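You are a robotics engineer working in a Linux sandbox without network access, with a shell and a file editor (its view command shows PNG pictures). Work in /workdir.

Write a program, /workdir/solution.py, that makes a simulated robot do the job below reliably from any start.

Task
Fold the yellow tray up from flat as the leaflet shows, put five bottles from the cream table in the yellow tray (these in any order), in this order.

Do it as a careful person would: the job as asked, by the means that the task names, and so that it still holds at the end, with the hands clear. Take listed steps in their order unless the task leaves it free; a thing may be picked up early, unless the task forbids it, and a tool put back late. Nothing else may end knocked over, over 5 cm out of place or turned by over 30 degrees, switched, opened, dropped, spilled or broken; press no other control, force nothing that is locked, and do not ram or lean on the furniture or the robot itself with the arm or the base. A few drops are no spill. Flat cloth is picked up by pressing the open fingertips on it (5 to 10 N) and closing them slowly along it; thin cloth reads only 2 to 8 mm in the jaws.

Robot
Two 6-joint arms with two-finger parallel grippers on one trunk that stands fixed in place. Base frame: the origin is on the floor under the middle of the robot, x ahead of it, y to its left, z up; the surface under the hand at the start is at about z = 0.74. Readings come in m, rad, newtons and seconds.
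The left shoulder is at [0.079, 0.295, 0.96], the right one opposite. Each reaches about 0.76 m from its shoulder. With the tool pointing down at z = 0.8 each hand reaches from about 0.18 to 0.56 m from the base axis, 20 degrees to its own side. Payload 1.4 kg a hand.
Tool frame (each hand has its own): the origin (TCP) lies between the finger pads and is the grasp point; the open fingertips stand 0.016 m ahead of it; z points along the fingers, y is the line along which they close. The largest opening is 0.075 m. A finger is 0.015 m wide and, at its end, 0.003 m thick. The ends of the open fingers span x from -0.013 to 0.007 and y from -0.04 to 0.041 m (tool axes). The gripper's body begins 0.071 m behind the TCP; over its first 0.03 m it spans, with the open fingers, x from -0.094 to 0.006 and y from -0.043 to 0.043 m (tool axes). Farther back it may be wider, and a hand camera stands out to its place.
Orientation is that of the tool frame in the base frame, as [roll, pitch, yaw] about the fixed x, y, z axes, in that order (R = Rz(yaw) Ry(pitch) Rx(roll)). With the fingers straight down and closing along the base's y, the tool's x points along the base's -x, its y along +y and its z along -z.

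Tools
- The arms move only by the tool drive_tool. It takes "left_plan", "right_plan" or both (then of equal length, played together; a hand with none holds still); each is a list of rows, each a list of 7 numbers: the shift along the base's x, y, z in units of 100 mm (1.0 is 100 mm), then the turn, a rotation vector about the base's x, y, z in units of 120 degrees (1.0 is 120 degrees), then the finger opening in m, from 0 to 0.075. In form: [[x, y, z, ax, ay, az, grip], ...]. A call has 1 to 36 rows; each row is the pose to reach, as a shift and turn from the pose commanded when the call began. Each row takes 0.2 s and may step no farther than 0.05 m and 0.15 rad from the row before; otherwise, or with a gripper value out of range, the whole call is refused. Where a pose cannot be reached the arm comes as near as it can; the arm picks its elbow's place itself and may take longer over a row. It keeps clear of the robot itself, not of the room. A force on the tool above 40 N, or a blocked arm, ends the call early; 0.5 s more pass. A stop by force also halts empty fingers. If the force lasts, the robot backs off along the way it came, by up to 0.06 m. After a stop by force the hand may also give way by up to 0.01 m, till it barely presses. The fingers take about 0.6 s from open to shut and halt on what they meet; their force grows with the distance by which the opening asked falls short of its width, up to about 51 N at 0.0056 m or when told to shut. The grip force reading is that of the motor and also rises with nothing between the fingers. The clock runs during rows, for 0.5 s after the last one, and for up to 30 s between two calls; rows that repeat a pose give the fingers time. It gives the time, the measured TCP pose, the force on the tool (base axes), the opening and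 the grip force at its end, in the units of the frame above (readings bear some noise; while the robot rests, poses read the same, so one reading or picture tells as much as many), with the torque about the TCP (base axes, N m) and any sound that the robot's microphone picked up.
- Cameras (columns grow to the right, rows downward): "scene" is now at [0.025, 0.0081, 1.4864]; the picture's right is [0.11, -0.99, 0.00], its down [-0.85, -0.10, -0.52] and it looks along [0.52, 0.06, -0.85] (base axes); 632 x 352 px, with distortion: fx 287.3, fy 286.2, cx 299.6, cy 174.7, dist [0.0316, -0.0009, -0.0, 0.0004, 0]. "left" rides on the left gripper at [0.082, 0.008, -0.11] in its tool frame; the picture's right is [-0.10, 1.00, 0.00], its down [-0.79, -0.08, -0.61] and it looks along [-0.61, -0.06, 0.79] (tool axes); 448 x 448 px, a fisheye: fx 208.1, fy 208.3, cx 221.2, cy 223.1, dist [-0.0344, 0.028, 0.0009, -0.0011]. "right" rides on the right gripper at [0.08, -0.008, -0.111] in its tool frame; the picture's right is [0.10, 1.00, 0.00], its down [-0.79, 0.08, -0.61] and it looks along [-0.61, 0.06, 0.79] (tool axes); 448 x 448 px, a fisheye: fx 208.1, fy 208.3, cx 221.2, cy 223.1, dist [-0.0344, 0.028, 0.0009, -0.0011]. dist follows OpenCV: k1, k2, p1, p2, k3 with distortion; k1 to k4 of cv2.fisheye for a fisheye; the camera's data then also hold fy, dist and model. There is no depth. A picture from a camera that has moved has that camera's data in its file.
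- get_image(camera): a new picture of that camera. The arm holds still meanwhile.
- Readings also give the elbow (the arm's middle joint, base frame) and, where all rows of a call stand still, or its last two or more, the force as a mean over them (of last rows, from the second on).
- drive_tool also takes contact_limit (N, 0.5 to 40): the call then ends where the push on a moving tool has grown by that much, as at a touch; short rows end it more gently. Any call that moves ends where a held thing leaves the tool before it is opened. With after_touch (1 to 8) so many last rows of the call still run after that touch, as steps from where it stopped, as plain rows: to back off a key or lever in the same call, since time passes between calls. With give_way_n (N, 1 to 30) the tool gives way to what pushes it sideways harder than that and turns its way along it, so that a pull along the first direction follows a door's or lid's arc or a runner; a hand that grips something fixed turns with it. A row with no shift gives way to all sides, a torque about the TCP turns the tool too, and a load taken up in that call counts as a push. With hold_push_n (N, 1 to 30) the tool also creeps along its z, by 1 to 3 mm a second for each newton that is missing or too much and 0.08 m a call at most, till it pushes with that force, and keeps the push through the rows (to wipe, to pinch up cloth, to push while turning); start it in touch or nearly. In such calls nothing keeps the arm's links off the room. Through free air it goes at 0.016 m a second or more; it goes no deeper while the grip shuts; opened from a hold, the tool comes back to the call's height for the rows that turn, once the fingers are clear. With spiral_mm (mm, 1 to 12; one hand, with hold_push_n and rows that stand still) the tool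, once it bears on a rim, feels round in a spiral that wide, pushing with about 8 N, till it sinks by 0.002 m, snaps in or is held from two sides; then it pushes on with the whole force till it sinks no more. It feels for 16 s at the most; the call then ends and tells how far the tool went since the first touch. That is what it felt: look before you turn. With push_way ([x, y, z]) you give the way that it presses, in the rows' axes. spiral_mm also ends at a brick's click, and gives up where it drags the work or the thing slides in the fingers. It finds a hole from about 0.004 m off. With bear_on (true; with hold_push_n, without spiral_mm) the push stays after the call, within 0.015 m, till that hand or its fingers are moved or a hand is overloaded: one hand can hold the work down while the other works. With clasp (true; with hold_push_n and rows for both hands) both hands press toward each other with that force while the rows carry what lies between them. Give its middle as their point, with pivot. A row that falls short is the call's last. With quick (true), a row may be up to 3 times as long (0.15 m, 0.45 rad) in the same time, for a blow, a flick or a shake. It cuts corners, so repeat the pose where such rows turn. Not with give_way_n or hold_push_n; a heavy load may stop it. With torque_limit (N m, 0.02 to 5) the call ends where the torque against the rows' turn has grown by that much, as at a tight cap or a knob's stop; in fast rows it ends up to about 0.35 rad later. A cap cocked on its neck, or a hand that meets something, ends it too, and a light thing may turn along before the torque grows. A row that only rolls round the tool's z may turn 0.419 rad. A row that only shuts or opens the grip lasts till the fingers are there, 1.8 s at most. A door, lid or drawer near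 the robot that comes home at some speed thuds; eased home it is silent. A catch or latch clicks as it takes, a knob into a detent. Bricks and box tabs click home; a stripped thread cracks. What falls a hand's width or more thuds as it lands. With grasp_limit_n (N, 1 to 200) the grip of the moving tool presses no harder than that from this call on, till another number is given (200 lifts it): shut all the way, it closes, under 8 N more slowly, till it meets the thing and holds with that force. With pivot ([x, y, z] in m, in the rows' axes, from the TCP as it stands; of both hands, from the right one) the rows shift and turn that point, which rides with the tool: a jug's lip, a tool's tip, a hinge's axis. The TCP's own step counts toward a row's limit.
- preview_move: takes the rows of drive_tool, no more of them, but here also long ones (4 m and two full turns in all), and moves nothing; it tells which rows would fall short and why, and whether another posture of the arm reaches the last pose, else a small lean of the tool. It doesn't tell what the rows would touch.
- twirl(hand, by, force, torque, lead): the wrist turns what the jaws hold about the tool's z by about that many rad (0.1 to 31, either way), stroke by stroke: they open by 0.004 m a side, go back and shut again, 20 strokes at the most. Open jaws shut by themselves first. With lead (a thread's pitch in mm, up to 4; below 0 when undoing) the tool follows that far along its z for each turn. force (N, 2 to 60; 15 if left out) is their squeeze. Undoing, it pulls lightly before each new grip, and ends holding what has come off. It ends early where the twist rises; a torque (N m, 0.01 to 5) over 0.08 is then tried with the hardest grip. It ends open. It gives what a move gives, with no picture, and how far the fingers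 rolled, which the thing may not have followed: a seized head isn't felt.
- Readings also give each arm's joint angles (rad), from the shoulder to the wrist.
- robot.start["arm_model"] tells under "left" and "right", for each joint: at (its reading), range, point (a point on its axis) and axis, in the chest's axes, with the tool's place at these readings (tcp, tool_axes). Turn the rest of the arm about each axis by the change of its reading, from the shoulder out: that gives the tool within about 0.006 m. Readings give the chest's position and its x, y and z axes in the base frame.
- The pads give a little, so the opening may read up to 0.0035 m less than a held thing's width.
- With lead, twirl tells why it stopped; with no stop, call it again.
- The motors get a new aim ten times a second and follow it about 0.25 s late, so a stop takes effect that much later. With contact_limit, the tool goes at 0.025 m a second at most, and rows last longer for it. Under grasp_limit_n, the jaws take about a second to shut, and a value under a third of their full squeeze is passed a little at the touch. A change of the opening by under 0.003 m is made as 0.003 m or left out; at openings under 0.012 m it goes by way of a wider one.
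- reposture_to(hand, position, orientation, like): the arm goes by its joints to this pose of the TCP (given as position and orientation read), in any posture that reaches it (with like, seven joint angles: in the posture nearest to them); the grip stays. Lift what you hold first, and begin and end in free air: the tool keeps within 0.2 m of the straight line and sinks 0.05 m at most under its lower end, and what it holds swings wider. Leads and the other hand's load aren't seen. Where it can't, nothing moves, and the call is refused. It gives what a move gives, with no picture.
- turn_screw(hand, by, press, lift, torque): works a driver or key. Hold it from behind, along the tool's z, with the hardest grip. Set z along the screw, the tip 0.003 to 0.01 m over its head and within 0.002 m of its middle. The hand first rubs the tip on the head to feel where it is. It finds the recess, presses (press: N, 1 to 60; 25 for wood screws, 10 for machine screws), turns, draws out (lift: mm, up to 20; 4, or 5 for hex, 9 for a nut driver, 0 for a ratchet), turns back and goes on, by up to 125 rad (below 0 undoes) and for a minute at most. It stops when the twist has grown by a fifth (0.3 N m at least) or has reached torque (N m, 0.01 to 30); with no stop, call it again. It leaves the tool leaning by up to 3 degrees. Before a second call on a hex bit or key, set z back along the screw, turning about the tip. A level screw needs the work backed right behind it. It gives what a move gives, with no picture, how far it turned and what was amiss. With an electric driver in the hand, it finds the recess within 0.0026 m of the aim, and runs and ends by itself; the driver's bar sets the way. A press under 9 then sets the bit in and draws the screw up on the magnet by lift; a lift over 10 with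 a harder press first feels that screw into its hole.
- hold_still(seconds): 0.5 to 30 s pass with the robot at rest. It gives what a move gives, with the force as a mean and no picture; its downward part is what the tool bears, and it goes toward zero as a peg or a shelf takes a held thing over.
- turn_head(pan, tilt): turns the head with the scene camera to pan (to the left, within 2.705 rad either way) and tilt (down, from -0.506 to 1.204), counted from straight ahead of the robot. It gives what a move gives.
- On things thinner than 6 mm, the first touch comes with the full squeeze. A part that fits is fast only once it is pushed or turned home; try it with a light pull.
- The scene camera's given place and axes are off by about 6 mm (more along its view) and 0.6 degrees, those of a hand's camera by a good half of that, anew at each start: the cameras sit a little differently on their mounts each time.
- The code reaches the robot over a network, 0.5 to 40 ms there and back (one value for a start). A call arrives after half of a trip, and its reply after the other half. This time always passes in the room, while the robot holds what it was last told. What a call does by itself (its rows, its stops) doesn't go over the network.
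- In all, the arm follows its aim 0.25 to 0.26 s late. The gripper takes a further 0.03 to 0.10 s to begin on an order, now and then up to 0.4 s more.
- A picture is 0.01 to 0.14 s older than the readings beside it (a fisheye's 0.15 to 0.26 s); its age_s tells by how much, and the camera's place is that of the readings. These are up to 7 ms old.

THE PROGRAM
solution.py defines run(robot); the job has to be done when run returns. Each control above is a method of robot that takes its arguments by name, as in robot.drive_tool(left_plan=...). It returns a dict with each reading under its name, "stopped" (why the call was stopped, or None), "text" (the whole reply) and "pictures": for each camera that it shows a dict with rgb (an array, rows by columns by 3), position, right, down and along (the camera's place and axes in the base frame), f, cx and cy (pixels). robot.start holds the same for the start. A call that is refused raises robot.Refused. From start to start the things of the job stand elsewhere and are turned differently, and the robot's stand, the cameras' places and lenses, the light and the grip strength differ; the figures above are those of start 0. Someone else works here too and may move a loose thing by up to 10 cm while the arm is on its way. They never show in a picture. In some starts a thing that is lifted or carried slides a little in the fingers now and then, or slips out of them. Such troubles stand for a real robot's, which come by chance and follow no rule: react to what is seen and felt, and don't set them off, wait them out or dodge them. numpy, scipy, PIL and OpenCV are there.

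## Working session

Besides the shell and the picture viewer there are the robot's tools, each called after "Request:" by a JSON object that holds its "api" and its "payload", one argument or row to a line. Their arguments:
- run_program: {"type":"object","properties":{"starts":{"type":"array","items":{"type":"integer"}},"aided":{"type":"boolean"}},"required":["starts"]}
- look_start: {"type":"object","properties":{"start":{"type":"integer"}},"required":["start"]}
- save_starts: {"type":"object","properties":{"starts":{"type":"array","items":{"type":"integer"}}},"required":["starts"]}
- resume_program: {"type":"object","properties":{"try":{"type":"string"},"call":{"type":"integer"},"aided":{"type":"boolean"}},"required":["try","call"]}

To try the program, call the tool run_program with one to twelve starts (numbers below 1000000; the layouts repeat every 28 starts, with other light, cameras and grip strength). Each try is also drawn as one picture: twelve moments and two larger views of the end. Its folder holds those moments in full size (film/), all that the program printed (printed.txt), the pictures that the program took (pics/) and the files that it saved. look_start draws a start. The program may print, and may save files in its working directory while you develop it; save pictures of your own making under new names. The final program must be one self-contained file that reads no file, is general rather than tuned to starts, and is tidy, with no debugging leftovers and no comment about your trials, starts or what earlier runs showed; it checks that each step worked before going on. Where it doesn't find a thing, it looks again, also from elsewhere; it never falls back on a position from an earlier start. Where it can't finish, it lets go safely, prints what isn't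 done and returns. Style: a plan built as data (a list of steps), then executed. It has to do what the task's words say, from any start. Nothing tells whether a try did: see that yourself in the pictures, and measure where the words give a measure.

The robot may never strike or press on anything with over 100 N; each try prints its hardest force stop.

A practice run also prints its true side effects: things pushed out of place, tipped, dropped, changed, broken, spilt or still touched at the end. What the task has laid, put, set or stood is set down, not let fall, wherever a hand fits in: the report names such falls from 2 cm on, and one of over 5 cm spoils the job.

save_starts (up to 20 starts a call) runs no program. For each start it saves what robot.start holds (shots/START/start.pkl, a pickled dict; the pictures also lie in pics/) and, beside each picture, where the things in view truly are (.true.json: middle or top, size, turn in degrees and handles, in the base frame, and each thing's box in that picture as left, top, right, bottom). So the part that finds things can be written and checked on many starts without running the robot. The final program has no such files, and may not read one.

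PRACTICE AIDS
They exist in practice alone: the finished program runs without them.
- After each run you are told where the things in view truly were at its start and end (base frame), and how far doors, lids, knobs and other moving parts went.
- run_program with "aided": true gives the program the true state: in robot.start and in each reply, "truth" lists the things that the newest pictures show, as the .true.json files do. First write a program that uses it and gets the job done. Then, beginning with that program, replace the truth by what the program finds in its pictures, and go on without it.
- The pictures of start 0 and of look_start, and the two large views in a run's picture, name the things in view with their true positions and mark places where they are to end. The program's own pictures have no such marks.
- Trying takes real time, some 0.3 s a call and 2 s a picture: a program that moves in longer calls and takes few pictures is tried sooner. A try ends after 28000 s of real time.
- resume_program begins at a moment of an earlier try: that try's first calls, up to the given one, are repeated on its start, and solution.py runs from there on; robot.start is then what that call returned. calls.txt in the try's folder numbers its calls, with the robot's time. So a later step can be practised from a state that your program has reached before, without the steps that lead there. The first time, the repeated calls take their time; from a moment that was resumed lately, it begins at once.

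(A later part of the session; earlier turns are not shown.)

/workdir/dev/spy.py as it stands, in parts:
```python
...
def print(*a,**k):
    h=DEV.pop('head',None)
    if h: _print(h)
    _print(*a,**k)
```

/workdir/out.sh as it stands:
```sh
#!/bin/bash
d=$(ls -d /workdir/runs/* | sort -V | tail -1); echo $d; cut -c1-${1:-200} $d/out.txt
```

```bash
cd /workdir && ./out.sh 200 | tail -n +27
```

```text
 > 111 left stroke {'top': 55, 'tilt': 0.0} m7
  fit 113 OK [[134, 123]] moved [ 0.3 -1.5] 0.1  | w+=1 w-=87 e++=20 e-+=37
   go 114 lag [ 0.6  0.5 -0. ] f [0.  0.  0.7] w 0.002 w-=87 e++=68 e-+=37
   go 115 lag [1.1 0.6 0.5] f [-0.9  0.4 -1.9] w 0.002 w-=87 e++=68 e-+=37
   go 117 lag [ 0.1 -0.1  0.9] f [ 0.8 -0.6 -1.5] w 0.04 w-=87 e++=35 e-+=37
  fit 118 OK [[145, 130]] moved [0.4 0.1] 0.1 w+=27 e++=35 | w-=87 e++=35 e-+=37
 > 118 left stroke {'top': 90, 'tilt': -15} m8
  fit 120 OK [[146, 129]] moved [-2.4 -0.4] -0.2  | w-=87 e++=35 e-+=37
   go 121 lag [-0.7  1.7  0.1] f [ 0.  -0.5 -0.5] w 0.002 w-=87 e++=68 e-+=37
   go 122 lag [ 0.7  1.1 -1.7] f [-2.6  0.9  0.5] w 0.002 w-=87 e++=68 e-+=37
   go 124 lag [ 0.1  1.6 -1.2] f [-0.1 -0.2 -0. ] w 0.04 w-=87 e++=36 e-+=37
  fit 125 OK [[136, 119]] moved [0.6 0.7] 0.4 w+=48 e++=37 | w-=87 e++=36 e-+=37
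CHECKPOINT 2 call 125
## 3 stand the far wall up t=472.4
 > 125 left overfold {'lean': 0.0, 'top': 140} m7
  fit 127 OK [[82, 76]] moved [0.9 0.7] -0.3  | w+=49 w-=87 e++=36 e-+=37
   go 128 lag [ 0.7  3.5 -5.7] f [-0.3 -0.3 -1. ] w 0.068 w+=49 w-=87 e++=36 e-+=37
   go 129 lag [ 1.5  2.9 -3. ] f [-0.5 -0.3 -1.6] w 0.0022 w+=90 w-=87 e++=1 e-+=37
   go 130 lag [-1.6 -2.3  0.6] f [ 1.   0.1 -4.5] w 0.0024 w+=138 w-=87 e++=-2 e-+=37
   go 132 lag [-3.3 -1.8 -1.1] f [0.2 0.7 0.8] w 0.0302 w+=83 w-=87 e++=10 e-+=37
  fit 133 OK [[82, 81]] moved [-1.5  1.1] -0.0 w+=81 e++=10 | w+=83 w-=87 e++=10 e-+=37
CHECKPOINT 3 call 133
## 4 turn in the far left ear t=523.5
  place (0.39 0.06 6) -> (0.39 -0.01 -6) merit 6
  fit 137 OK [[86, 83], [119, 115]] moved [ 5.3 -3.8] 0.3  | w+=82 w-=88 e++=10 e-+=37 e+-=-1 o-=1
 > 137 left fold_ear {'lean': 15, 'roll': 90} m8
  fit 139 OK [[63, 58]] moved [-5.1  1.8] 0.0  | w+=82 w-=88 e++=10 e-+=37 e+-=-1 o-=1
   go 140 lag [-3.5  3.1 -3.2] f [ 0.2 -0.2  0.8] w 0.0728 w+=82 w-=88 e++=138 e-+=37 e+-=-1 o-=1
   go 141 lag [-1.1  1.5 -2.3] f [ 0.  -0.1  0.5] w 0.0744 w+=79 w-=88 e++=87 e-+=37 e+-=-1 o-=1
  fit 142 OK [[112, 96]] moved [5.7 2.2] 0.5 e++=88 | w+=79 w-=88 e++=87 e-+=37 e+-=-1 o-=1
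CHECKPOINT 4 call 142
## 5 turn in the near left ear t=552.6
 > 142 left fold_ear {'lean': 15, 'roll': 90} m8
  fit 144 OK [[65, 61]] moved [-2.5 -2.4] -0.2  | w+=79 w-=88 e++=87 e-+=36 e+-=-1 o-=1
   go 145 lag [ 1.   3.5 -2.9] f [-0.2 -0.6 -0.2] w 0.0726 w+=79 w-=88 e++=87 e-+=133 e+-=-1 o-=1
   go 146 lag [0.2 0.8 0. ] f [ 0.2 -0.5 -0.7] w 0.075 w+=79 w-=88 e++=87 e-+=87 e+-=-1 o-=1
  fit 147 OK [[96, 83]] moved [-0.6  0.2] -0.4 e-+=87 | w+=79 w-=88 e++=87 e-+=87 e+-=-1 o-=1
CHECKPOINT 5 call 147
## 6 lift the left flap t=566.5
 > 147 left raise_flap {'tilt': 10} m8
  fit 149 OK [[152, 130]] moved [-0.2 -1.5] 0.5  | w+=79 w-=88 e++=87 e-+=87 e+-=-1 o-=1
   go 150 lag [-1.3  0.7 -1.6] f [-0.1  0.   0.3] w 0.075 w+=79 w-=88 e++=87 e-+=87 e+-=-1 o-=1
   go 152 lag [ 3.8 -1.6  2.7] f [-0.  -3.  -0.7] w 0.075 w+=79 w-=76 e++=87 e-+=87 o+=10 t+=6 i+=6 e+-=-1 o-=1
   go 154 lag [-2.   1.   0.8] f [ 0.1 -0.2  0.1] w 0.075 w+=79 w-=88 e++=87 e-+=87 o+=39 t+=1 i+=1 e+-=-1 o-=1
  fit 155 OK [[151, 117]] moved [-0.4 -2.2] -0.7 o+=41 | w+=79 w-=88 e++=87 e-+=87 o+=39 t+=1 i+=1 e+-=-1 o-=1
CHECKPOINT 6 call 155
## 7 roll the left end in and latch it t=587.0
 > 155 left roll_end {'tilt': 10} m8
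  fit 157 OK [[96, 75]] moved [ 1.9 -0.5] -0.5  | w+=79 w-=88 e++=87 e-+=87 o+=39 t+=1 i+=1 e+-=-1 o-=1
   go 158 lag [-0.8 -1.  -0. ] f [-0.1  0.4  0.3] w 0.0096 w+=79 w-=88 e++=87 e-+=87 o+=39 t+=1 i+=1 e+-=-1 o-=1
   go 159 lag [-3.  -0.3 -3.6] f [0.  0.4 0.8] w 0.0096 w+=79 w-=88 e++=87 e-+=87 o+=39 t+=1 i+=1 e+-=-1 o-=1
   go 160 lag [0.4 1.3 0.1] f [ 0.2 -0.1  0.4] w 0.0184 w+=79 w-=88 e++=87 e-+=87 o+=52 t+=2 i+=2 e+-=-1 o-=1
   go 161 lag [ 1.1  0.7 -0.4] f [-0.1 -0.   0.8] w 0.03 w+=79 w-=88 e++=87 e-+=87 o+=63 t+=3 i+=2 e+-=-1 o-=1
   go 162 lag [1.2 1.5 0.4] f [-0.1 -0.6 -0. ] w 0.043 w+=79 w-=88 e++=87 e-+=88 o+=74 t+=4 i+=3 e+-=-1 o-=1
   go 163 lag [1.1 1.1 2.3] f [ 0.1 -1.3 -0.9] w 0.0548 w+=79 w-=88 e++=89 e-+=89 o+=87 t+=4 i+=3 e+-=-1 o-=1
   go 164 lag [-1.2  1.7 -3.2] f [ 0.1 -1.4 -0.6] w 0.0234 w+=79 w-=88 e++=90 e-+=90 o+=90 t+=5 i+=4 e+-=-1 o-=1
   go 165 lag [-0.2  4.6 -1.7] f [ 0.1 -2.3 -1.1] w 0.03 w+=79 w-=88 e++=91 e-+=90 o+=91 t+=9 i+=7 e+-=-1 o-=1
   go 166 lag [-0.7  4.5 -0.6] f [ 0.3 -3.2 -2.1] w 0.0358 w+=79 w-=88 e++=91 e-+=92 o+=91 t+=14 i+=11 e+-=-1 o-=1
   go 167 lag [-0.3  1.6 -1.7] f [ 0.2 -3.3 -2.2] w 0.0422 w+=79 w-=88 e++=92 e-+=96 o+=91 t+=30 i+=13 e+-=-1 o-=1
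   go 168 lag [-0.7 -0.  -1.7] f [ 0.1 -3.  -1. ] w 0.0476 w+=79 w-=88 e++=94 e-+=98 o+=91 t+=42 i+=13 e+-=-1 o-=1
   go 169 lag [-0.7 -0.9  0.6] f [ 0.1 -2.8 -0.7] w 0.0504 w+=79 w-=88 e++=95 e-+=98 o+=91 t+=50 i+=13 e+-=-1 o-=1
   go 170 lag [ 0.1 -2.3  3.2] f [ 0.5 -2.8 -2.7] w 0.056 w+=79 w-=88 e++=97 e-+=98 o+=91 t+=58 i+=12 e+-=-1 o-=1
   go 171 lag [-0.2 -3.6  1.3] f [ 0.6 -2.2 -2.8] w 0.056 w+=79 w-=88 e++=99 e-+=98 o+=91 t+=69 i+=13 e+-=-1 o-=1
   go 172 lag [ 0.1 -4.1  1.5] f [ 0.8 -1.6 -3.1] w 0.0562 w+=79 w-=88 e++=99 e-+=98 o+=91 t+=78 i+=13 e+-=-1 o-=1
   go 173 lag [ 0.5 -4.2  0.5] f [ 0.8 -1.1 -3.3] w 0.0562 w+=79 w-=88 e++=98 e-+=98 o+=91 t+=89 i+=13 e+-=-1 o-=1
   go 174 lag [ 0.7 -3.4  1.5] f [ 1.  -0.8 -4.4] w 0.0562 w+=79 w-=88 e++=97 e-+=96 o+=91 t+=96 i+=13 e+-=-1 o-=1
   go 175 lag [ 2.7 -5.4  2. ] f [ 0.8 -0.  -3.9] w 0.0482 w+=79 w-=88 e++=96 e-+=95 o+=91 t+=98 i+=21 e+-=-1 o-=1
   go 176 lag [ 4.1 -5.4  0.8] f [ 0.4  0.8 -3.2] w 0.0382 w+=79 w-=88 e++=94 e-+=94 o+=90 t+=99 i+=30 e+-=-1 o-=1
   go 177 lag [2.4 0.7 1.9] f [ 0.1  0.6 -3.2] w 0.0256 w+=79 w-=88 e++=93 e-+=92 o+=91 t+=99 i+=49 e+-=-1 o-=1
   go 178 lag [ 2.1 -1.3  9.1] f [ 1.  -0.3 -5.9] w 0.0084 w+=79 w-=88 e++=90 e-+=90 o+=90 t+=71 i+=109 e+-=-1 o-=1
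   go 179 lag [-0.4  0.6  0.4] f [ 0.3 -0.1 -1.1] w 0.0126 w+=79 w-=88 e++=90 e-+=90 o+=90 t+=70 i+=108 e+-=-1 o-=1
   go 180 lag [ 0.  -0.4  0.8] f [ 0.3  0.  -1.5] w 0.0088 w+=79 w-=88 e++=90 e-+=90 o+=90 t+=71 i+=109 e+-=-1 o-=1
   go 181 lag [ 0.1 -0.4  9.3] f [  1.   -0.4 -11.2] w 0.0088 w+=79 w-=88 e++=90 e-+=90 o+=90 t+=71 i+=109 e+-=-1 o-=1
   go 182 lag [-0.6  0.9 -0.1] f [ 0.2 -0.1 -0.7] w 0.0128 w+=79 w-=88 e++=90 e-+=90 o+=90 t+=70 i+=108 e+-=-1 o-=1
   go 183 lag [-0.6  0.7 -0. ] f [ 0.2 -0.  -0.7] w 0.009 w+=79 w-=88 e++=90 e-+=90 o+=90 t+=70 i+=110 e+-=-1 o-=1
   note: 184 ['heard: click, click']
   go 184 lag [ 0.3 -1.   2.4] f [ 0.1  0.1 -6.3] w 0.0094 w+=79 w-=88 e++=90 e-+=90 o+=90 t+=81 i+=100 e+-=-1 o-=1
   go 185 lag [-1.2  0.3 -2.1] f [-0.   0.1  1. ] w 0.0296 w+=79 w-=88 e++=90 e-+=90 o+=90 t+=80 i+=99 e+-=-1 o-=1
   go 186 lag [-1.7  1.6 -1.3] f [ 0.  -0.   1.1] w 0.0 w+=79 w-=88 e++=90 e-+=90 o+=90 t+=80 i+=98 e+-=-1 o-=1
CHECKPOINT 7 call 186
## 8 turn in the far right ear t=631.4
  fit 192 OK [[141, 132], [141, 131], [148, 136]] moved [ 6.2 -1.9] -0.1  | w+=88 w-=88 e++=90 e-+=90 o+=90 t+=80 i+=98 e+-=-1
  bottles [[0.45, 0.33], [0.33, 0.34], [0.43, -0.29], [0.59, 0.31], [0.33, -0.28]]
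  place (0.40 -0.02 -7) -> (0.41 0.06 6) merit 6
 > 192 left clamp {'u': 0.068, 'lean': -20, 'roll': -90} m8
  fit 194 OK [[114, 84]] moved [-3.7 -0.2] 0.4  | w+=88 w-=88 e++=90 e-+=90 o+=90 t+=80 i+=98 e+-=-1
   go 195 lag [-9.3  3.1 -3.4] f [  0.3   0.3 -10.3] w 0.0684 w+=88 w-=88 e++=90 e-+=90 o+=90 t+=80 i+=98 e+-=-1
   go 196 lag [-17.2   4.4  -3.9] f [  1.1   0.3 -10.9] w 0.0022 w+=88 w-=92 e++=90 e-+=90 o+=90 t+=80 i+=98 e+-=-1
  fit 199 OK [[86, 84], [111, 108]] moved [ 1.6 -1.8] 0.3  | w+=88 w-=90 e++=90 e-+=90 o+=90 t+=80 i+=98 e+-=-1
 > 199 right fold_ear {'lean': 15, 'roll': -90} m8
  fit 202 OK [[50, 50]] moved [-3.5 -0.2] 0.2  | w+=88 w-=90 e++=90 e-+=90 o+=90 t+=80 i+=98 e+-=-1
   go 203 lag [-2.3 -3.5 -2.6] f [0.1 0.1 1.3] w 0.075 w+=89 w-=90 e++=90 e-+=90 o+=90 t+=80 i+=98 e+-=132
   go 204 lag [-1.8 -0.9 -2.7] f [ 0.1 -0.1  0.7] w 0.075 w+=89 w-=90 e++=90 e-+=90 o+=90 t+=80 i+=98 e+-=86
  fit 205 OK [[87, 70]] moved [-1.  2.] -0.4 e+-=86 | w+=89 w-=90 e++=90 e-+=90 o+=90 t+=80 i+=98 e+-=86
CHECKPOINT 8 call 205
## 9 turn in the near right ear t=682.8
 > 205 right fold_ear {'lean': 25, 'roll': 90} m8
  fit 208 OK [[88, 84]] moved [ 2.5 -1. ] 0.2  | w+=89 w-=90 e++=90 e-+=90 o+=90 t+=80 i+=98 e+-=86
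   go 209 lag [-1.4 -4.5 -1.4] f [ 0.   0.7 -0.1] w 0.075 w+=89 w-=90 e++=90 e-+=90 o+=90 t+=81 i+=98 e+-=86 e--=132
   go 210 lag [-1.2 -1.2 -1.6] f [-0.4 -0.3  1.3] w 0.075 w+=89 w-=90 e++=90 e-+=90 o+=90 t+=81 i+=98 e+-=86 e--=88
  fit 211 OK [[118, 105]] moved [-0.5 -0.4] 0.3 e--=85 | w+=89 w-=90 e++=90 e-+=90 o+=90 t+=81 i+=98 e+-=86 e--=88
CHECKPOINT 9 call 211
## 10 lift the right flap t=700.4
 > 211 right raise_flap {'tilt': 10} m8
  fit 213 OK [[127, 109]] moved [-2.2  0.6] 0.3  | w+=89 w-=90 e++=90 e-+=90 o+=90 t+=81 i+=98 e+-=86 e--=88
   go 214 lag [-1.1  0.  -1.6] f [ 0.1  0.1 -0.6] w 0.075 w+=89 w-=90 e++=90 e-+=90 o+=90 t+=81 i+=98 e+-=86 e--=88
   go 216 lag [-1.8  5.5  0. ] f [0.1 1.6 1. ] w 0.075 w+=89 w-=89 e++=90 e-+=90 o+=90 t+=81 i+=98 e+-=86 e--=88 o-=8 t-=4 i-=4
   go 218 lag [-0.7 -2.1 -1.1] f [ 0.   0.5 -0.5] w 0.075 w+=89 w-=90 e++=90 e-+=90 o+=90 t+=81 i+=98 e+-=86 e--=88 o-=40 t-=1 i-=1
  fit 219 OK [[147, 122]] moved [ 4.8 -0.5] -0.0 o-=42 | w+=89 w-=90 e++=90 e-+=90 o+=90 t+=81 i+=98 e+-=86 e--=88 o-=40 t-=1 i-=1
CHECKPOINT 10 call 219
## 11 roll the right end in and latch it t=720.2
 > 219 right roll_end {'tilt': 10} m8
  fit 221 OK [[70, 54]] moved [-1.7 -0.4] 0.6  | w+=89 w-=90 e++=90 e-+=90 o+=90 t+=81 i+=98 e+-=86 e--=88 o-=40 t-=1 i-=1
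   go 222 lag [-1.4  1.4 -1.1] f [-0.3 -0.9  1.1] w 0.01 w+=89 w-=90 e++=90 e-+=90 o+=90 t+=81 i+=98 e+-=86 e--=88 o-=40 t-=1 i-=1
   go 223 lag [-2.7  0.3 -2.1] f [-0.  -0.7  1.7] w 0.01 w+=89 w-=90 e++=90 e-+=90 o+=90 t+=81 i+=98 e+-=86 e--=88 o-=40 t-=1 i-=1
   go 224 lag [-0.7 -1.6  1.7] f [ 0.1 -0.   0.5] w 0.019 w+=89 w-=90 e++=90 e-+=90 o+=90 t+=81 i+=98 e+-=87 e--=88 o-=52 t-=2 i-=2
   go 225 lag [ 0.3 -2.6 -0.8] f [ 0.1  0.7 -0.1] w 0.0308 w+=89 w-=90 e++=90 e-+=90 o+=90 t+=81 i+=98 e+-=88 e--=88 o-=62 t-=2 i-=2
   go 226 lag [ 0.5 -1.5 -1.1] f [-0.2  0.7  0.1] w 0.0432 w+=89 w-=90 e++=90 e-+=90 o+=90 t+=81 i+=98 e+-=88 e--=89 o-=74 t-=4 i-=3
   go 227 lag [-0.  -2.   0.1] f [-0.3  1.  -0.4] w 0.0552 w+=89 w-=90 e++=90 e-+=90 o+=90 t+=81 i+=98 e+-=89 e--=89 o-=86 t-=4 i-=3
   go 228 lag [-2.2 -2.7 -2.9] f [-0.3  1.1  0.5] w 0.0236 w+=89 w-=90 e++=90 e-+=90 o+=90 t+=81 i+=98 e+-=90 e--=90 o-=90 t-=5 i-=3
   go 229 lag [-1.7 -4.9 -1.1] f [-0.3  1.8  0.7] w 0.0302 w+=89 w-=90 e++=90 e-+=90 o+=90 t+=81 i+=98 e+-=90 e--=90 o-=90 t-=8 i-=6
   go 230 lag [-2.4 -5.3  0.2] f [ 0.1  2.8 -0. ] w 0.0358 w+=89 w-=90 e++=90 e-+=90 o+=90 t+=81 i+=98 e+-=90 e--=90 o-=91 t-=13 i-=10
   go 231 lag [-1.3 -3.2  1.6] f [0.1 3.2 0.3] w 0.0422 w+=89 w-=90 e++=90 e-+=90 o+=90 t+=81 i+=98 e+-=90 e--=90 o-=91 t-=24 i-=12
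   go 232 lag [-1.3  0.3  2. ] f [ 0.6  3.6 -1.2] w 0.0476 w+=89 w-=90 e++=90 e-+=90 o+=90 t+=81 i+=98 e+-=90 e--=90 o-=91 t-=37 i-=12
   go 233 lag [-0.7  5.   1.9] f [0.5 2.5 0. ] w 0.0504 w+=89 w-=90 e++=90 e-+=90 o+=90 t+=81 i+=98 e+-=90 e--=90 o-=91 t-=52 i-=12
   go 234 lag [0.2 5.7 5.3] f [ 0.8  1.8 -1. ] w 0.0534 w+=89 w-=90 e++=90 e-+=90 o+=90 t+=81 i+=98 e+-=90 e--=90 o-=90 t-=56 i-=12
   go 235 lag [0.7 6.7 5. ] f [ 1.   1.  -1.9] w 0.0562 w+=89 w-=90 e++=90 e-+=90 o+=90 t+=81 i+=98 e+-=90 e--=90 o-=90 t-=66 i-=12
   go 236 lag [3.3 6.5 3.8] f [ 0.9  0.2 -2.4] w 0.0564 w+=89 w-=90 e++=90 e-+=90 o+=90 t+=81 i+=98 e+-=90 e--=90 o-=90 t-=76 i-=10
   go 237 lag [ 5.1  4.5 -0.1] f [ 0.1 -0.9 -0.8] w 0.0564 w+=89 w-=90 e++=90 e-+=90 o+=90 t+=81 i+=98 e+-=90 e--=90 o-=90 t-=92 i-=10
   go 238 lag [4.4 3.1 2.7] f [-0.3 -1.2 -1.1] w 0.0564 w+=89 w-=90 e++=90 e-+=90 o+=90 t+=81 i+=98 e+-=89 e--=89 o-=87 t-=99 i-=11
   go 239 lag [4.9 3.1 6.3] f [-0.6 -1.4 -1.9] w 0.0486 w+=89 w-=90 e++=90 e-+=90 o+=90 t+=81 i+=98 e+-=89 e--=90 o-=88 t-=99 i-=16
   go 240 lag [3.1 0.8 3.7] f [-0.8 -1.4 -2.2] w 0.0388 w+=89 w-=90 e++=90 e-+=90 o+=90 t+=81 i+=98 e+-=90 e--=90 o-=88 t-=99 i-=31
   go 241 lag [ 1.9 -3.   3.4] f [-1.2 -0.7 -2.2] w 0.0196 w+=89 w-=90 e++=90 e-+=90 o+=90 t+=81 i+=98 e+-=90 e--=90 o-=90 t-=97 i-=61
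   go 242 lag [ 1.4  1.1 11.4] f [ 1.2  0.3 -6.1] w 0.0086 w+=89 w-=90 e++=90 e-+=90 o+=90 t+=81 i+=98 e+-=90 e--=90 o-=90 t-=69 i-=111
   go 243 lag [1.1 2.9 0.8] f [ 0.  -0.6 -0.2] w 0.0136 w+=89 w-=90 e++=90 e-+=90 o+=90 t+=81 i+=98 e+-=90 e--=90 o-=89 t-=74 i-=96
   go 244 lag [1.1 2.9 0.8] f [ 0.  -0.6 -0.2] w 0.0136 w+=89 w-=90 e++=90 e-+=90 o+=90 t+=81 i+=98 e+-=90 e--=90 o-=89 t-=74 i-=96
   go 245 lag [1.4 3.  7.4] f [ 0.6 -0.2 -8.8] w 0.014 w+=89 w-=90 e++=90 e-+=90 o+=90 t+=81 i+=98 e+-=90 e--=90 o-=89 t-=74 i-=96
   go 246 lag [ 1.9  2.2 -2. ] f [-0.4 -0.7  1.5] w 0.0138 w+=89 w-=90 e++=90 e-+=90 o+=90 t+=81 i+=98 e+-=90 e--=90 o-=89 t-=74 i-=97
   go 247 lag [ 1.7  2.1 -2. ] f [-0.4 -0.7  1.4] w 0.0136 w+=89 w-=90 e++=90 e-+=90 o+=90 t+=81 i+=98 e+-=90 e--=90 o-=89 t-=74 i-=97
   go 248 lag [1.5 3.  6.2] f [ 0.4 -0.3 -8.1] w 0.0138 w+=89 w-=90 e++=90 e-+=90 o+=90 t+=81 i+=98 e+-=90 e--=90 o-=89 t-=74 i-=97
   go 249 lag [ 1.9  2.2 -2.9] f [-0.6 -0.9  2.4] w 0.0138 w+=89 w-=90 e++=90 e-+=90 o+=90 t+=81 i+=98 e+-=90 e--=90 o-=89 t-=74 i-=98
   go 250 lag [ 1.9  2.2 -2.9] f [-0.6 -0.9  2.4] w 0.0138 w+=89 w-=90 e++=90 e-+=90 o+=90 t+=81 i+=98 e+-=90 e--=90 o-=89 t-=74 i-=98
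   go 251 lag [1.3 2.9 5.7] f [ 0.4 -0.3 -7.6] w 0.0138 w+=89 w-=90 e++=90 e-+=90 o+=90 t+=81 i+=98 e+-=90 e--=90 o-=89 t-=74 i-=98
   go 252 lag [ 2.1  2.3 -2.6] f [-0.4 -0.7  1.2] w 0.0136 w+=89 w-=90 e++=90 e-+=90 o+=90 t+=81 i+=98 e+-=90 e--=90 o-=89 t-=73 i-=99
   go 253 lag [ 2.1  2.3 -2.6] f [-0.4 -0.7  1.2] w 0.0136 w+=89 w-=90 e++=90 e-+=90 o+=90 t+=81 i+=98 e+-=90 e--=90 o-=89 t-=73 i-=99
   go 254 lag [1.3 2.6 3.6] f [ 0.2 -0.4 -7. ] w 0.0136 w+=89 w-=90 e++=90 e-+=90 o+=90 t+=81 i+=98 e+-=90 e--=90 o-=89 t-=73 i-=99
   go 255 lag [-2.8 -1.6 -2.8] f [ 0.  -0.1  2. ] w 0.0296 w+=89 w-=89 e++=90 e-+=90 o+=90 t+=81 i+=98 e+-=90 e--=90 o-=90 t-=77 i-=102
   note: 256 ['heard: click, click']
   go 256 lag [-1.6 -1.9 -2.6] f [0.1 0.2 0.7] w 0.0 w+=89 w-=90 e++=90 e-+=90 o+=90 t+=81 i+=98 e+-=90 e--=90 o-=90 t-=81 i-=98
CHECKPOINT 11 call 256
## 12 put bottle 1 in the tray t=775.6
  fit 262 OK [[114, 99], [118, 110], [115, 108]] moved [12.7  1.7] -1.0  | w+=89 w-=90 e++=90 e-+=90 o+=90 t+=81 i+=98 e+-=90 e--=90 o-=90 t-=81 i-=98
  bottles [[0.46, 0.33], [0.59, 0.31], [0.43, -0.29], [0.34, 0.34], [0.33, -0.28]]
 > 262 left carry {'goal': [0.027, 0.064, 0.003, 0.068], 'azimuth': -1, 'tilt': 0.0, 'heading': 0.0} m7 [0.456 0.335] 
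   go 265 lag [-0.1  0.9 -1.2] f [-0.1 -0.1  1. ] w 0.068 w+=89 w-=90 e++=90 e-+=90 o+=90 t+=81 i+=98 e+-=90 e--=90 o-=90 t-=81 i-=98
   go 266 lag [-1.7  1.1 -3.9] f [ 0.1 -0.2  2.3] w 0.0372 w+=89 w-=90 e++=90 e-+=90 o+=90 t+=81 i+=98 e+-=90 e--=90 o-=90 t-=81 i-=98
   go 267 lag [-4.9 -2.1 -3.7] f [0.7 0.9 4.8] w 0.0372 w+=89 w-=90 e++=90 e-+=90 o+=90 t+=81 i+=98 e+-=90 e--=90 o-=90 t-=81 i-=98
  fit 268 OK [[102, 61]] moved [-6.7  0.7] -0.2  | w+=89 w-=90 e++=90 e-+=90 o+=90 t+=81 i+=98 e+-=90 e--=90 o-=90 t-=81 i-=98
   go 269 lag [-2.4 -1.6 -3.6] f [0.3 0.7 0.5] w 0.0372 w+=89 w-=90 e++=90 e-+=90 o+=90 t+=81 i+=98 e+-=90 e--=90 o-=90 t-=81 i-=98
   go 270 lag [-1.5 -2.  -2.2] f [0.3 0.6 0.9] w 0.052 w+=89 w-=90 e++=90 e-+=90 o+=90 t+=81 i+=98 e+-=90 e--=90 o-=90 t-=81 i-=98
CHECKPOINT 12 call 270
## 13 put bottle 2 in the tray t=828.5
 > 270 right carry {'goal': [0.027, -0.064, 0.003, 0.068], 'azimuth': -4, 'tilt': 15, 'heading': 0.0} m7 [ 0.434 -0.292] 
   go 274 lag [-1.3 -0.6 -1.8] f [-0.4  0.1  1.9] w 0.069 w+=89 w-=90 e++=90 e-+=90 o+=90 t+=81 i+=98 e+-=90 e--=90 o-=90 t-=81 i-=98
   go 275 lag [-2.1 -0.2 -4.6] f [-0.8  0.   3.5] w 0.0374 w+=89 w-=90 e++=90 e-+=90 o+=90 t+=81 i+=98 e+-=90 e--=90 o-=90 t-=81 i-=98
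   go 276 lag [-3.6 -2.7 -4.4] f [-0.5 -0.2  4. ] w 0.0372 w+=89 w-=90 e++=90 e-+=90 o+=90 t+=81 i+=98 e+-=90 e--=90 o-=90 t-=81 i-=98
  fit 277 OK [[92, 54]] moved [ 1. -3.] 1.3  | w+=89 w-=90 e++=90 e-+=90 o+=90 t+=81 i+=98 e+-=90 e--=90 o-=90 t-=81 i-=98
   go 278 lag [-2.3 -1.7 -1.1] f [ 0.3  0.2 -2. ] w 0.0372 w+=89 w-=90 e++=90 e-+=90 o+=90 t+=81 i+=98 e+-=90 e--=90 o-=90 t-=81 i-=98
   go 279 lag [-2.7 -2.1 -3.4] f [-0.5 -0.2  3.6] w 0.052 w+=89 w-=90 e++=90 e-+=90 o+=90 t+=81 i+=98 e+-=90 e--=90 o-=90 t-=81 i-=98
CHECKPOINT 13 call 279
## 14 put bottle 3 in the tray t=863.1
 > 279 left carry {'goal': [0.0, 0.0, 0.003, 0.095], 'azimuth': -6, 'tilt': 30, 'heading': 0.0} m8 [0.594 0.311] 
   go 283 lag [ 1.   1.2 -0.2] f [-0.2 -0.1  0. ] w 0.07 w+=89 w-=90 e++=90 e-+=90 o+=90 t+=81 i+=98 e+-=90 e--=90 o-=90 t-=81 i-=98
   go 284 lag [-0.2  0.7 -1.7] f [-0.7  0.1  1.1] w 0.0374 w+=89 w-=90 e++=90 e-+=90 o+=90 t+=81 i+=98 e+-=90 e--=90 o-=90 t-=81 i-=98
   go 285 lag [-4.2  2.4 -6.2] f [-0.1  0.1  1.8] w 0.0374 w+=89 w-=90 e++=90 e-+=90 o+=90 t+=81 i+=98 e+-=90 e--=90 o-=90 t-=81 i-=98
  fit 286 OK [[138, 111]] moved [-2.  -0.7] -0.4  | w+=89 w-=90 e++=90 e-+=90 o+=90 t+=81 i+=98 e+-=90 e--=90 o-=90 t-=81 i-=98
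   go 287 lag [-3.6  0.8 -2.1] f [ 0.3  0.1 -1.6] w 0.0374 w+=89 w-=90 e++=90 e-+=90 o+=90 t+=81 i+=98 e+-=90 e--=90 o-=90 t-=81 i-=98
   go 288 lag [-2.5  0.5 -2.3] f [0.  0.1 0.6] w 0.052 w+=89 w-=90 e++=90 e-+=90 o+=90 t+=81 i+=98 e+-=90 e--=90 o-=90 t-=81 i-=98
CHECKPOINT 14 call 288
## 15 put bottle 4 in the tray t=900.9
 > 288 left carry {'goal': [-0.027, 0.064, 0.003, 0.068], 'azimuth': 18, 'tilt': 42, 'heading': 15} m8 [0.336 0.339] 
   go 291 lag [-2.5  0.5 -2.3] f [-1.2 -0.4  2. ] w 0.067 w+=89 w-=90 e++=90 e-+=90 o+=90 t+=81 i+=98 e+-=90 e--=90 o-=90 t-=81 i-=98
   go 292 lag [-1.4 -0.2 -2. ] f [-2.7 -0.4  4. ] w 0.0372 w+=89 w-=90 e++=90 e-+=90 o+=90 t+=81 i+=98 e+-=90 e--=90 o-=90 t-=81 i-=98
   go 293 lag [-5.1  3.  -6.1] f [-0.3  0.   1.9] w 0.0372 w+=89 w-=90 e++=90 e-+=90 o+=90 t+=81 i+=98 e+-=90 e--=90 o-=90 t-=81 i-=98
  fit 294 OK [[131, 80]] moved [1.1 0.6] -0.6  | w+=89 w-=90 e++=90 e-+=90 o+=90 t+=81 i+=98 e+-=90 e--=90 o-=90 t-=81 i-=98
   go 295 lag [-3.5  1.5 -2.2] f [ 0.1  0.1 -1. ] w 0.0372 w+=89 w-=90 e++=90 e-+=90 o+=90 t+=81 i+=98 e+-=90 e--=90 o-=90 t-=81 i-=98
   go 296 lag [-1.   0.1 -2.1] f [-0.6  0.2  1.7] w 0.052 w+=89 w-=90 e++=90 e-+=90 o+=90 t+=81 i+=98 e+-=90 e--=90 o-=90 t-=81 i-=98
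CHECKPOINT 15 call 296
## 16 put bottle 5 in the tray t=928.4
 > 296 left carry {'goal': [-0.027, -0.064, 0.003, 0.068], 'azimuth': -71, 'tilt': 42, 'heading': -15} m8 [ 0.328 -0.275] 
   note: 297 ['left hand out of reach, approached as far as the arm can: row 24 (row 24: the arm would meet the other arm; short by 0.012 m and 0.052 rad)']
!! TROUBLE 16 call 297 the left arm was stopped: out of reach | w+=90 e++=90 e+-=90 w-=90 e-+=90 e--=90 o+=90 t+=90 i+=90 o-=90 t-=90 i-=90 | w+=89 w-=90 e++=90 e-+=90 o+=90 t+=81 i+=98 e+-=90 e--=90 
  fit 301 OK [[114, 73], [118, 94], [115, 86]] moved [7.2 2.9] 0.4  | w+=89 w-=90 e++=90 e-+=90 o+=90 t+=81 i+=98 e+-=90 e--=90 o-=90 t-=81 i-=98
  bottles [[0.33, -0.27], [0.42, 0.06], [0.39, 0.12], [0.46, -0.01], [0.44, 0.12]]
## 16 put bottle 5 in the tray t=943.6
 > 301 left carry {'goal': [-0.027, -0.064, 0.003, 0.068], 'azimuth': -71, 'tilt': 42, 'heading': -15} m7 [ 0.329 -0.275] 
   note: 303 ['left hand out of reach, approached as far as the arm can: row 32 (row 32: the arm would meet the other arm; short by 0.016 m and 0.017 rad)']
!! TROUBLE 16 call 303 the left arm was stopped: out of reach | w+=90 e++=90 e+-=90 w-=90 e-+=90 e--=90 o+=90 t+=90 i+=90 o-=90 t-=90 i-=90 | w+=89 w-=90 e++=90 e-+=90 o+=90 t+=81 i+=98 e+-=90 e--=90 
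GAVE UP
cpu 76 s
```

View /workdir/runs/073_start19/film.png

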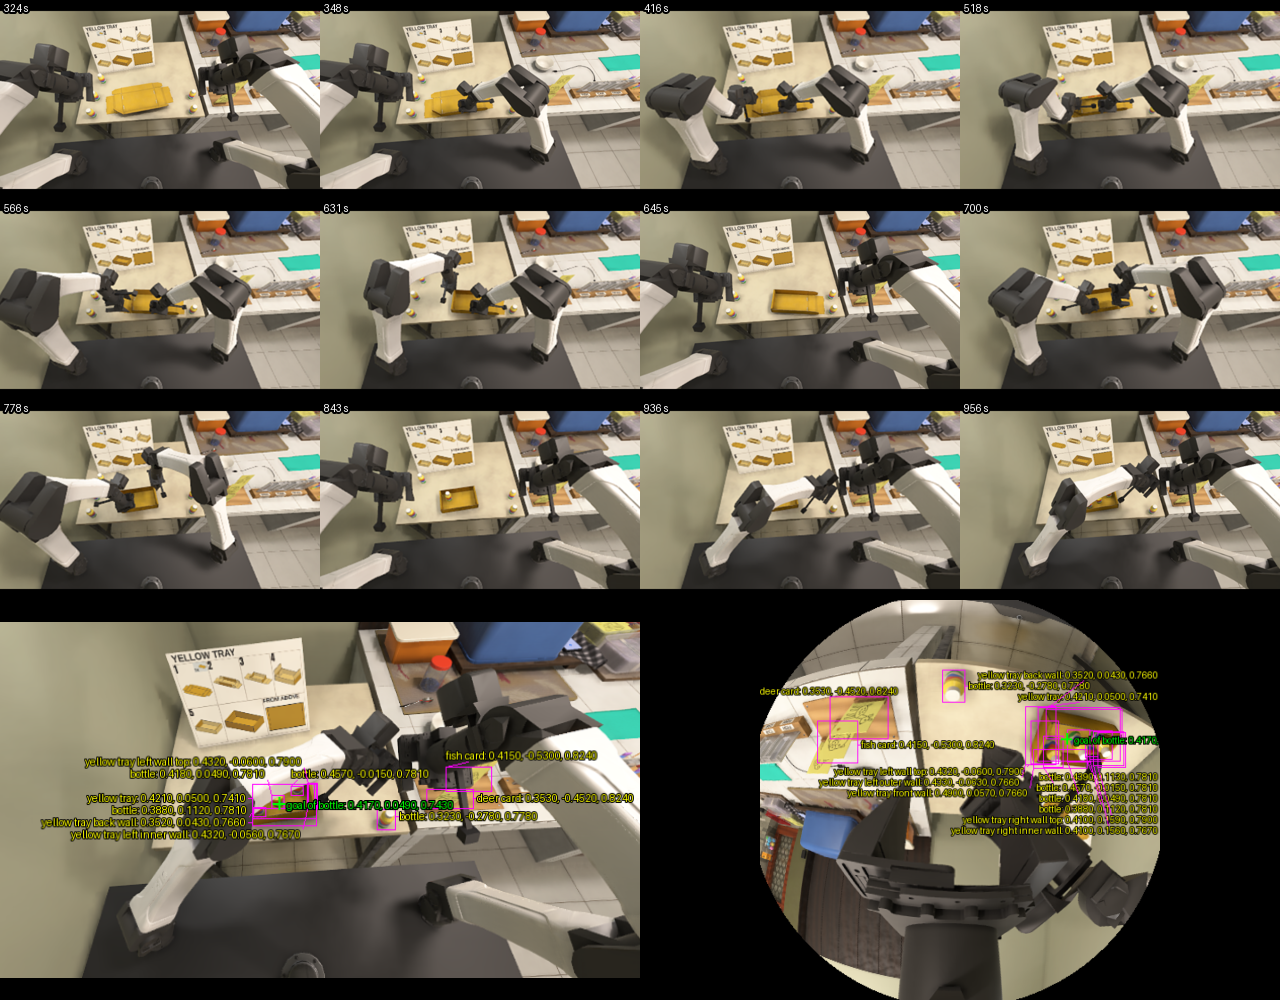

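```bash
cd /workdir && ls runs/073_start19/film | head -20; python3 - <<'E'
import cv2,glob
f=sorted(glob.glob('/workdir/runs/073_start19/film/*'))
for x in f[:2]+f[-2:]: print(x,cv2.imread(x).shape)
im=cv2.imread(f[0]); h,w=im.shape[:2]
c=im[int(h*.05):int(h*.42),int(w*.24):int(w*.52)]
cv2.imwrite('/workdir/tmp/m.png',cv2.resize(c,None,fx=1000/c.shape[1],fy=1000/c.shape[1],interpolation=cv2.INTER_CUBIC))
E
ls tmp | head -40
```

```text
00_324s.png
01_348s.png
02_416s.png
03_518s.png
04_566s.png
05_631s.png
06_645s.png
07_700s.png
08_778s.png
09_843s.png
10_936s.png
11_956s.png
/workdir/runs/073_start19/film/00_324s.png (400, 640, 3)
/workdir/runs/073_start19/film/01_348s.png (400, 640, 3)
/workdir/runs/073_start19/film/10_936s.png (400, 640, 3)
/workdir/runs/073_start19/film/11_956s.png (400, 640, 3)
L.py
a.png
a.txt
b.png
b.txt
cal.py
cal19.pkl
cv.py
k.py
kq.py
m.png
m0.png
m1.png
m2.png
p.py
q.py
r1.py
rooms.pkl
shape.py
t.py
tr.py
ws.py
```

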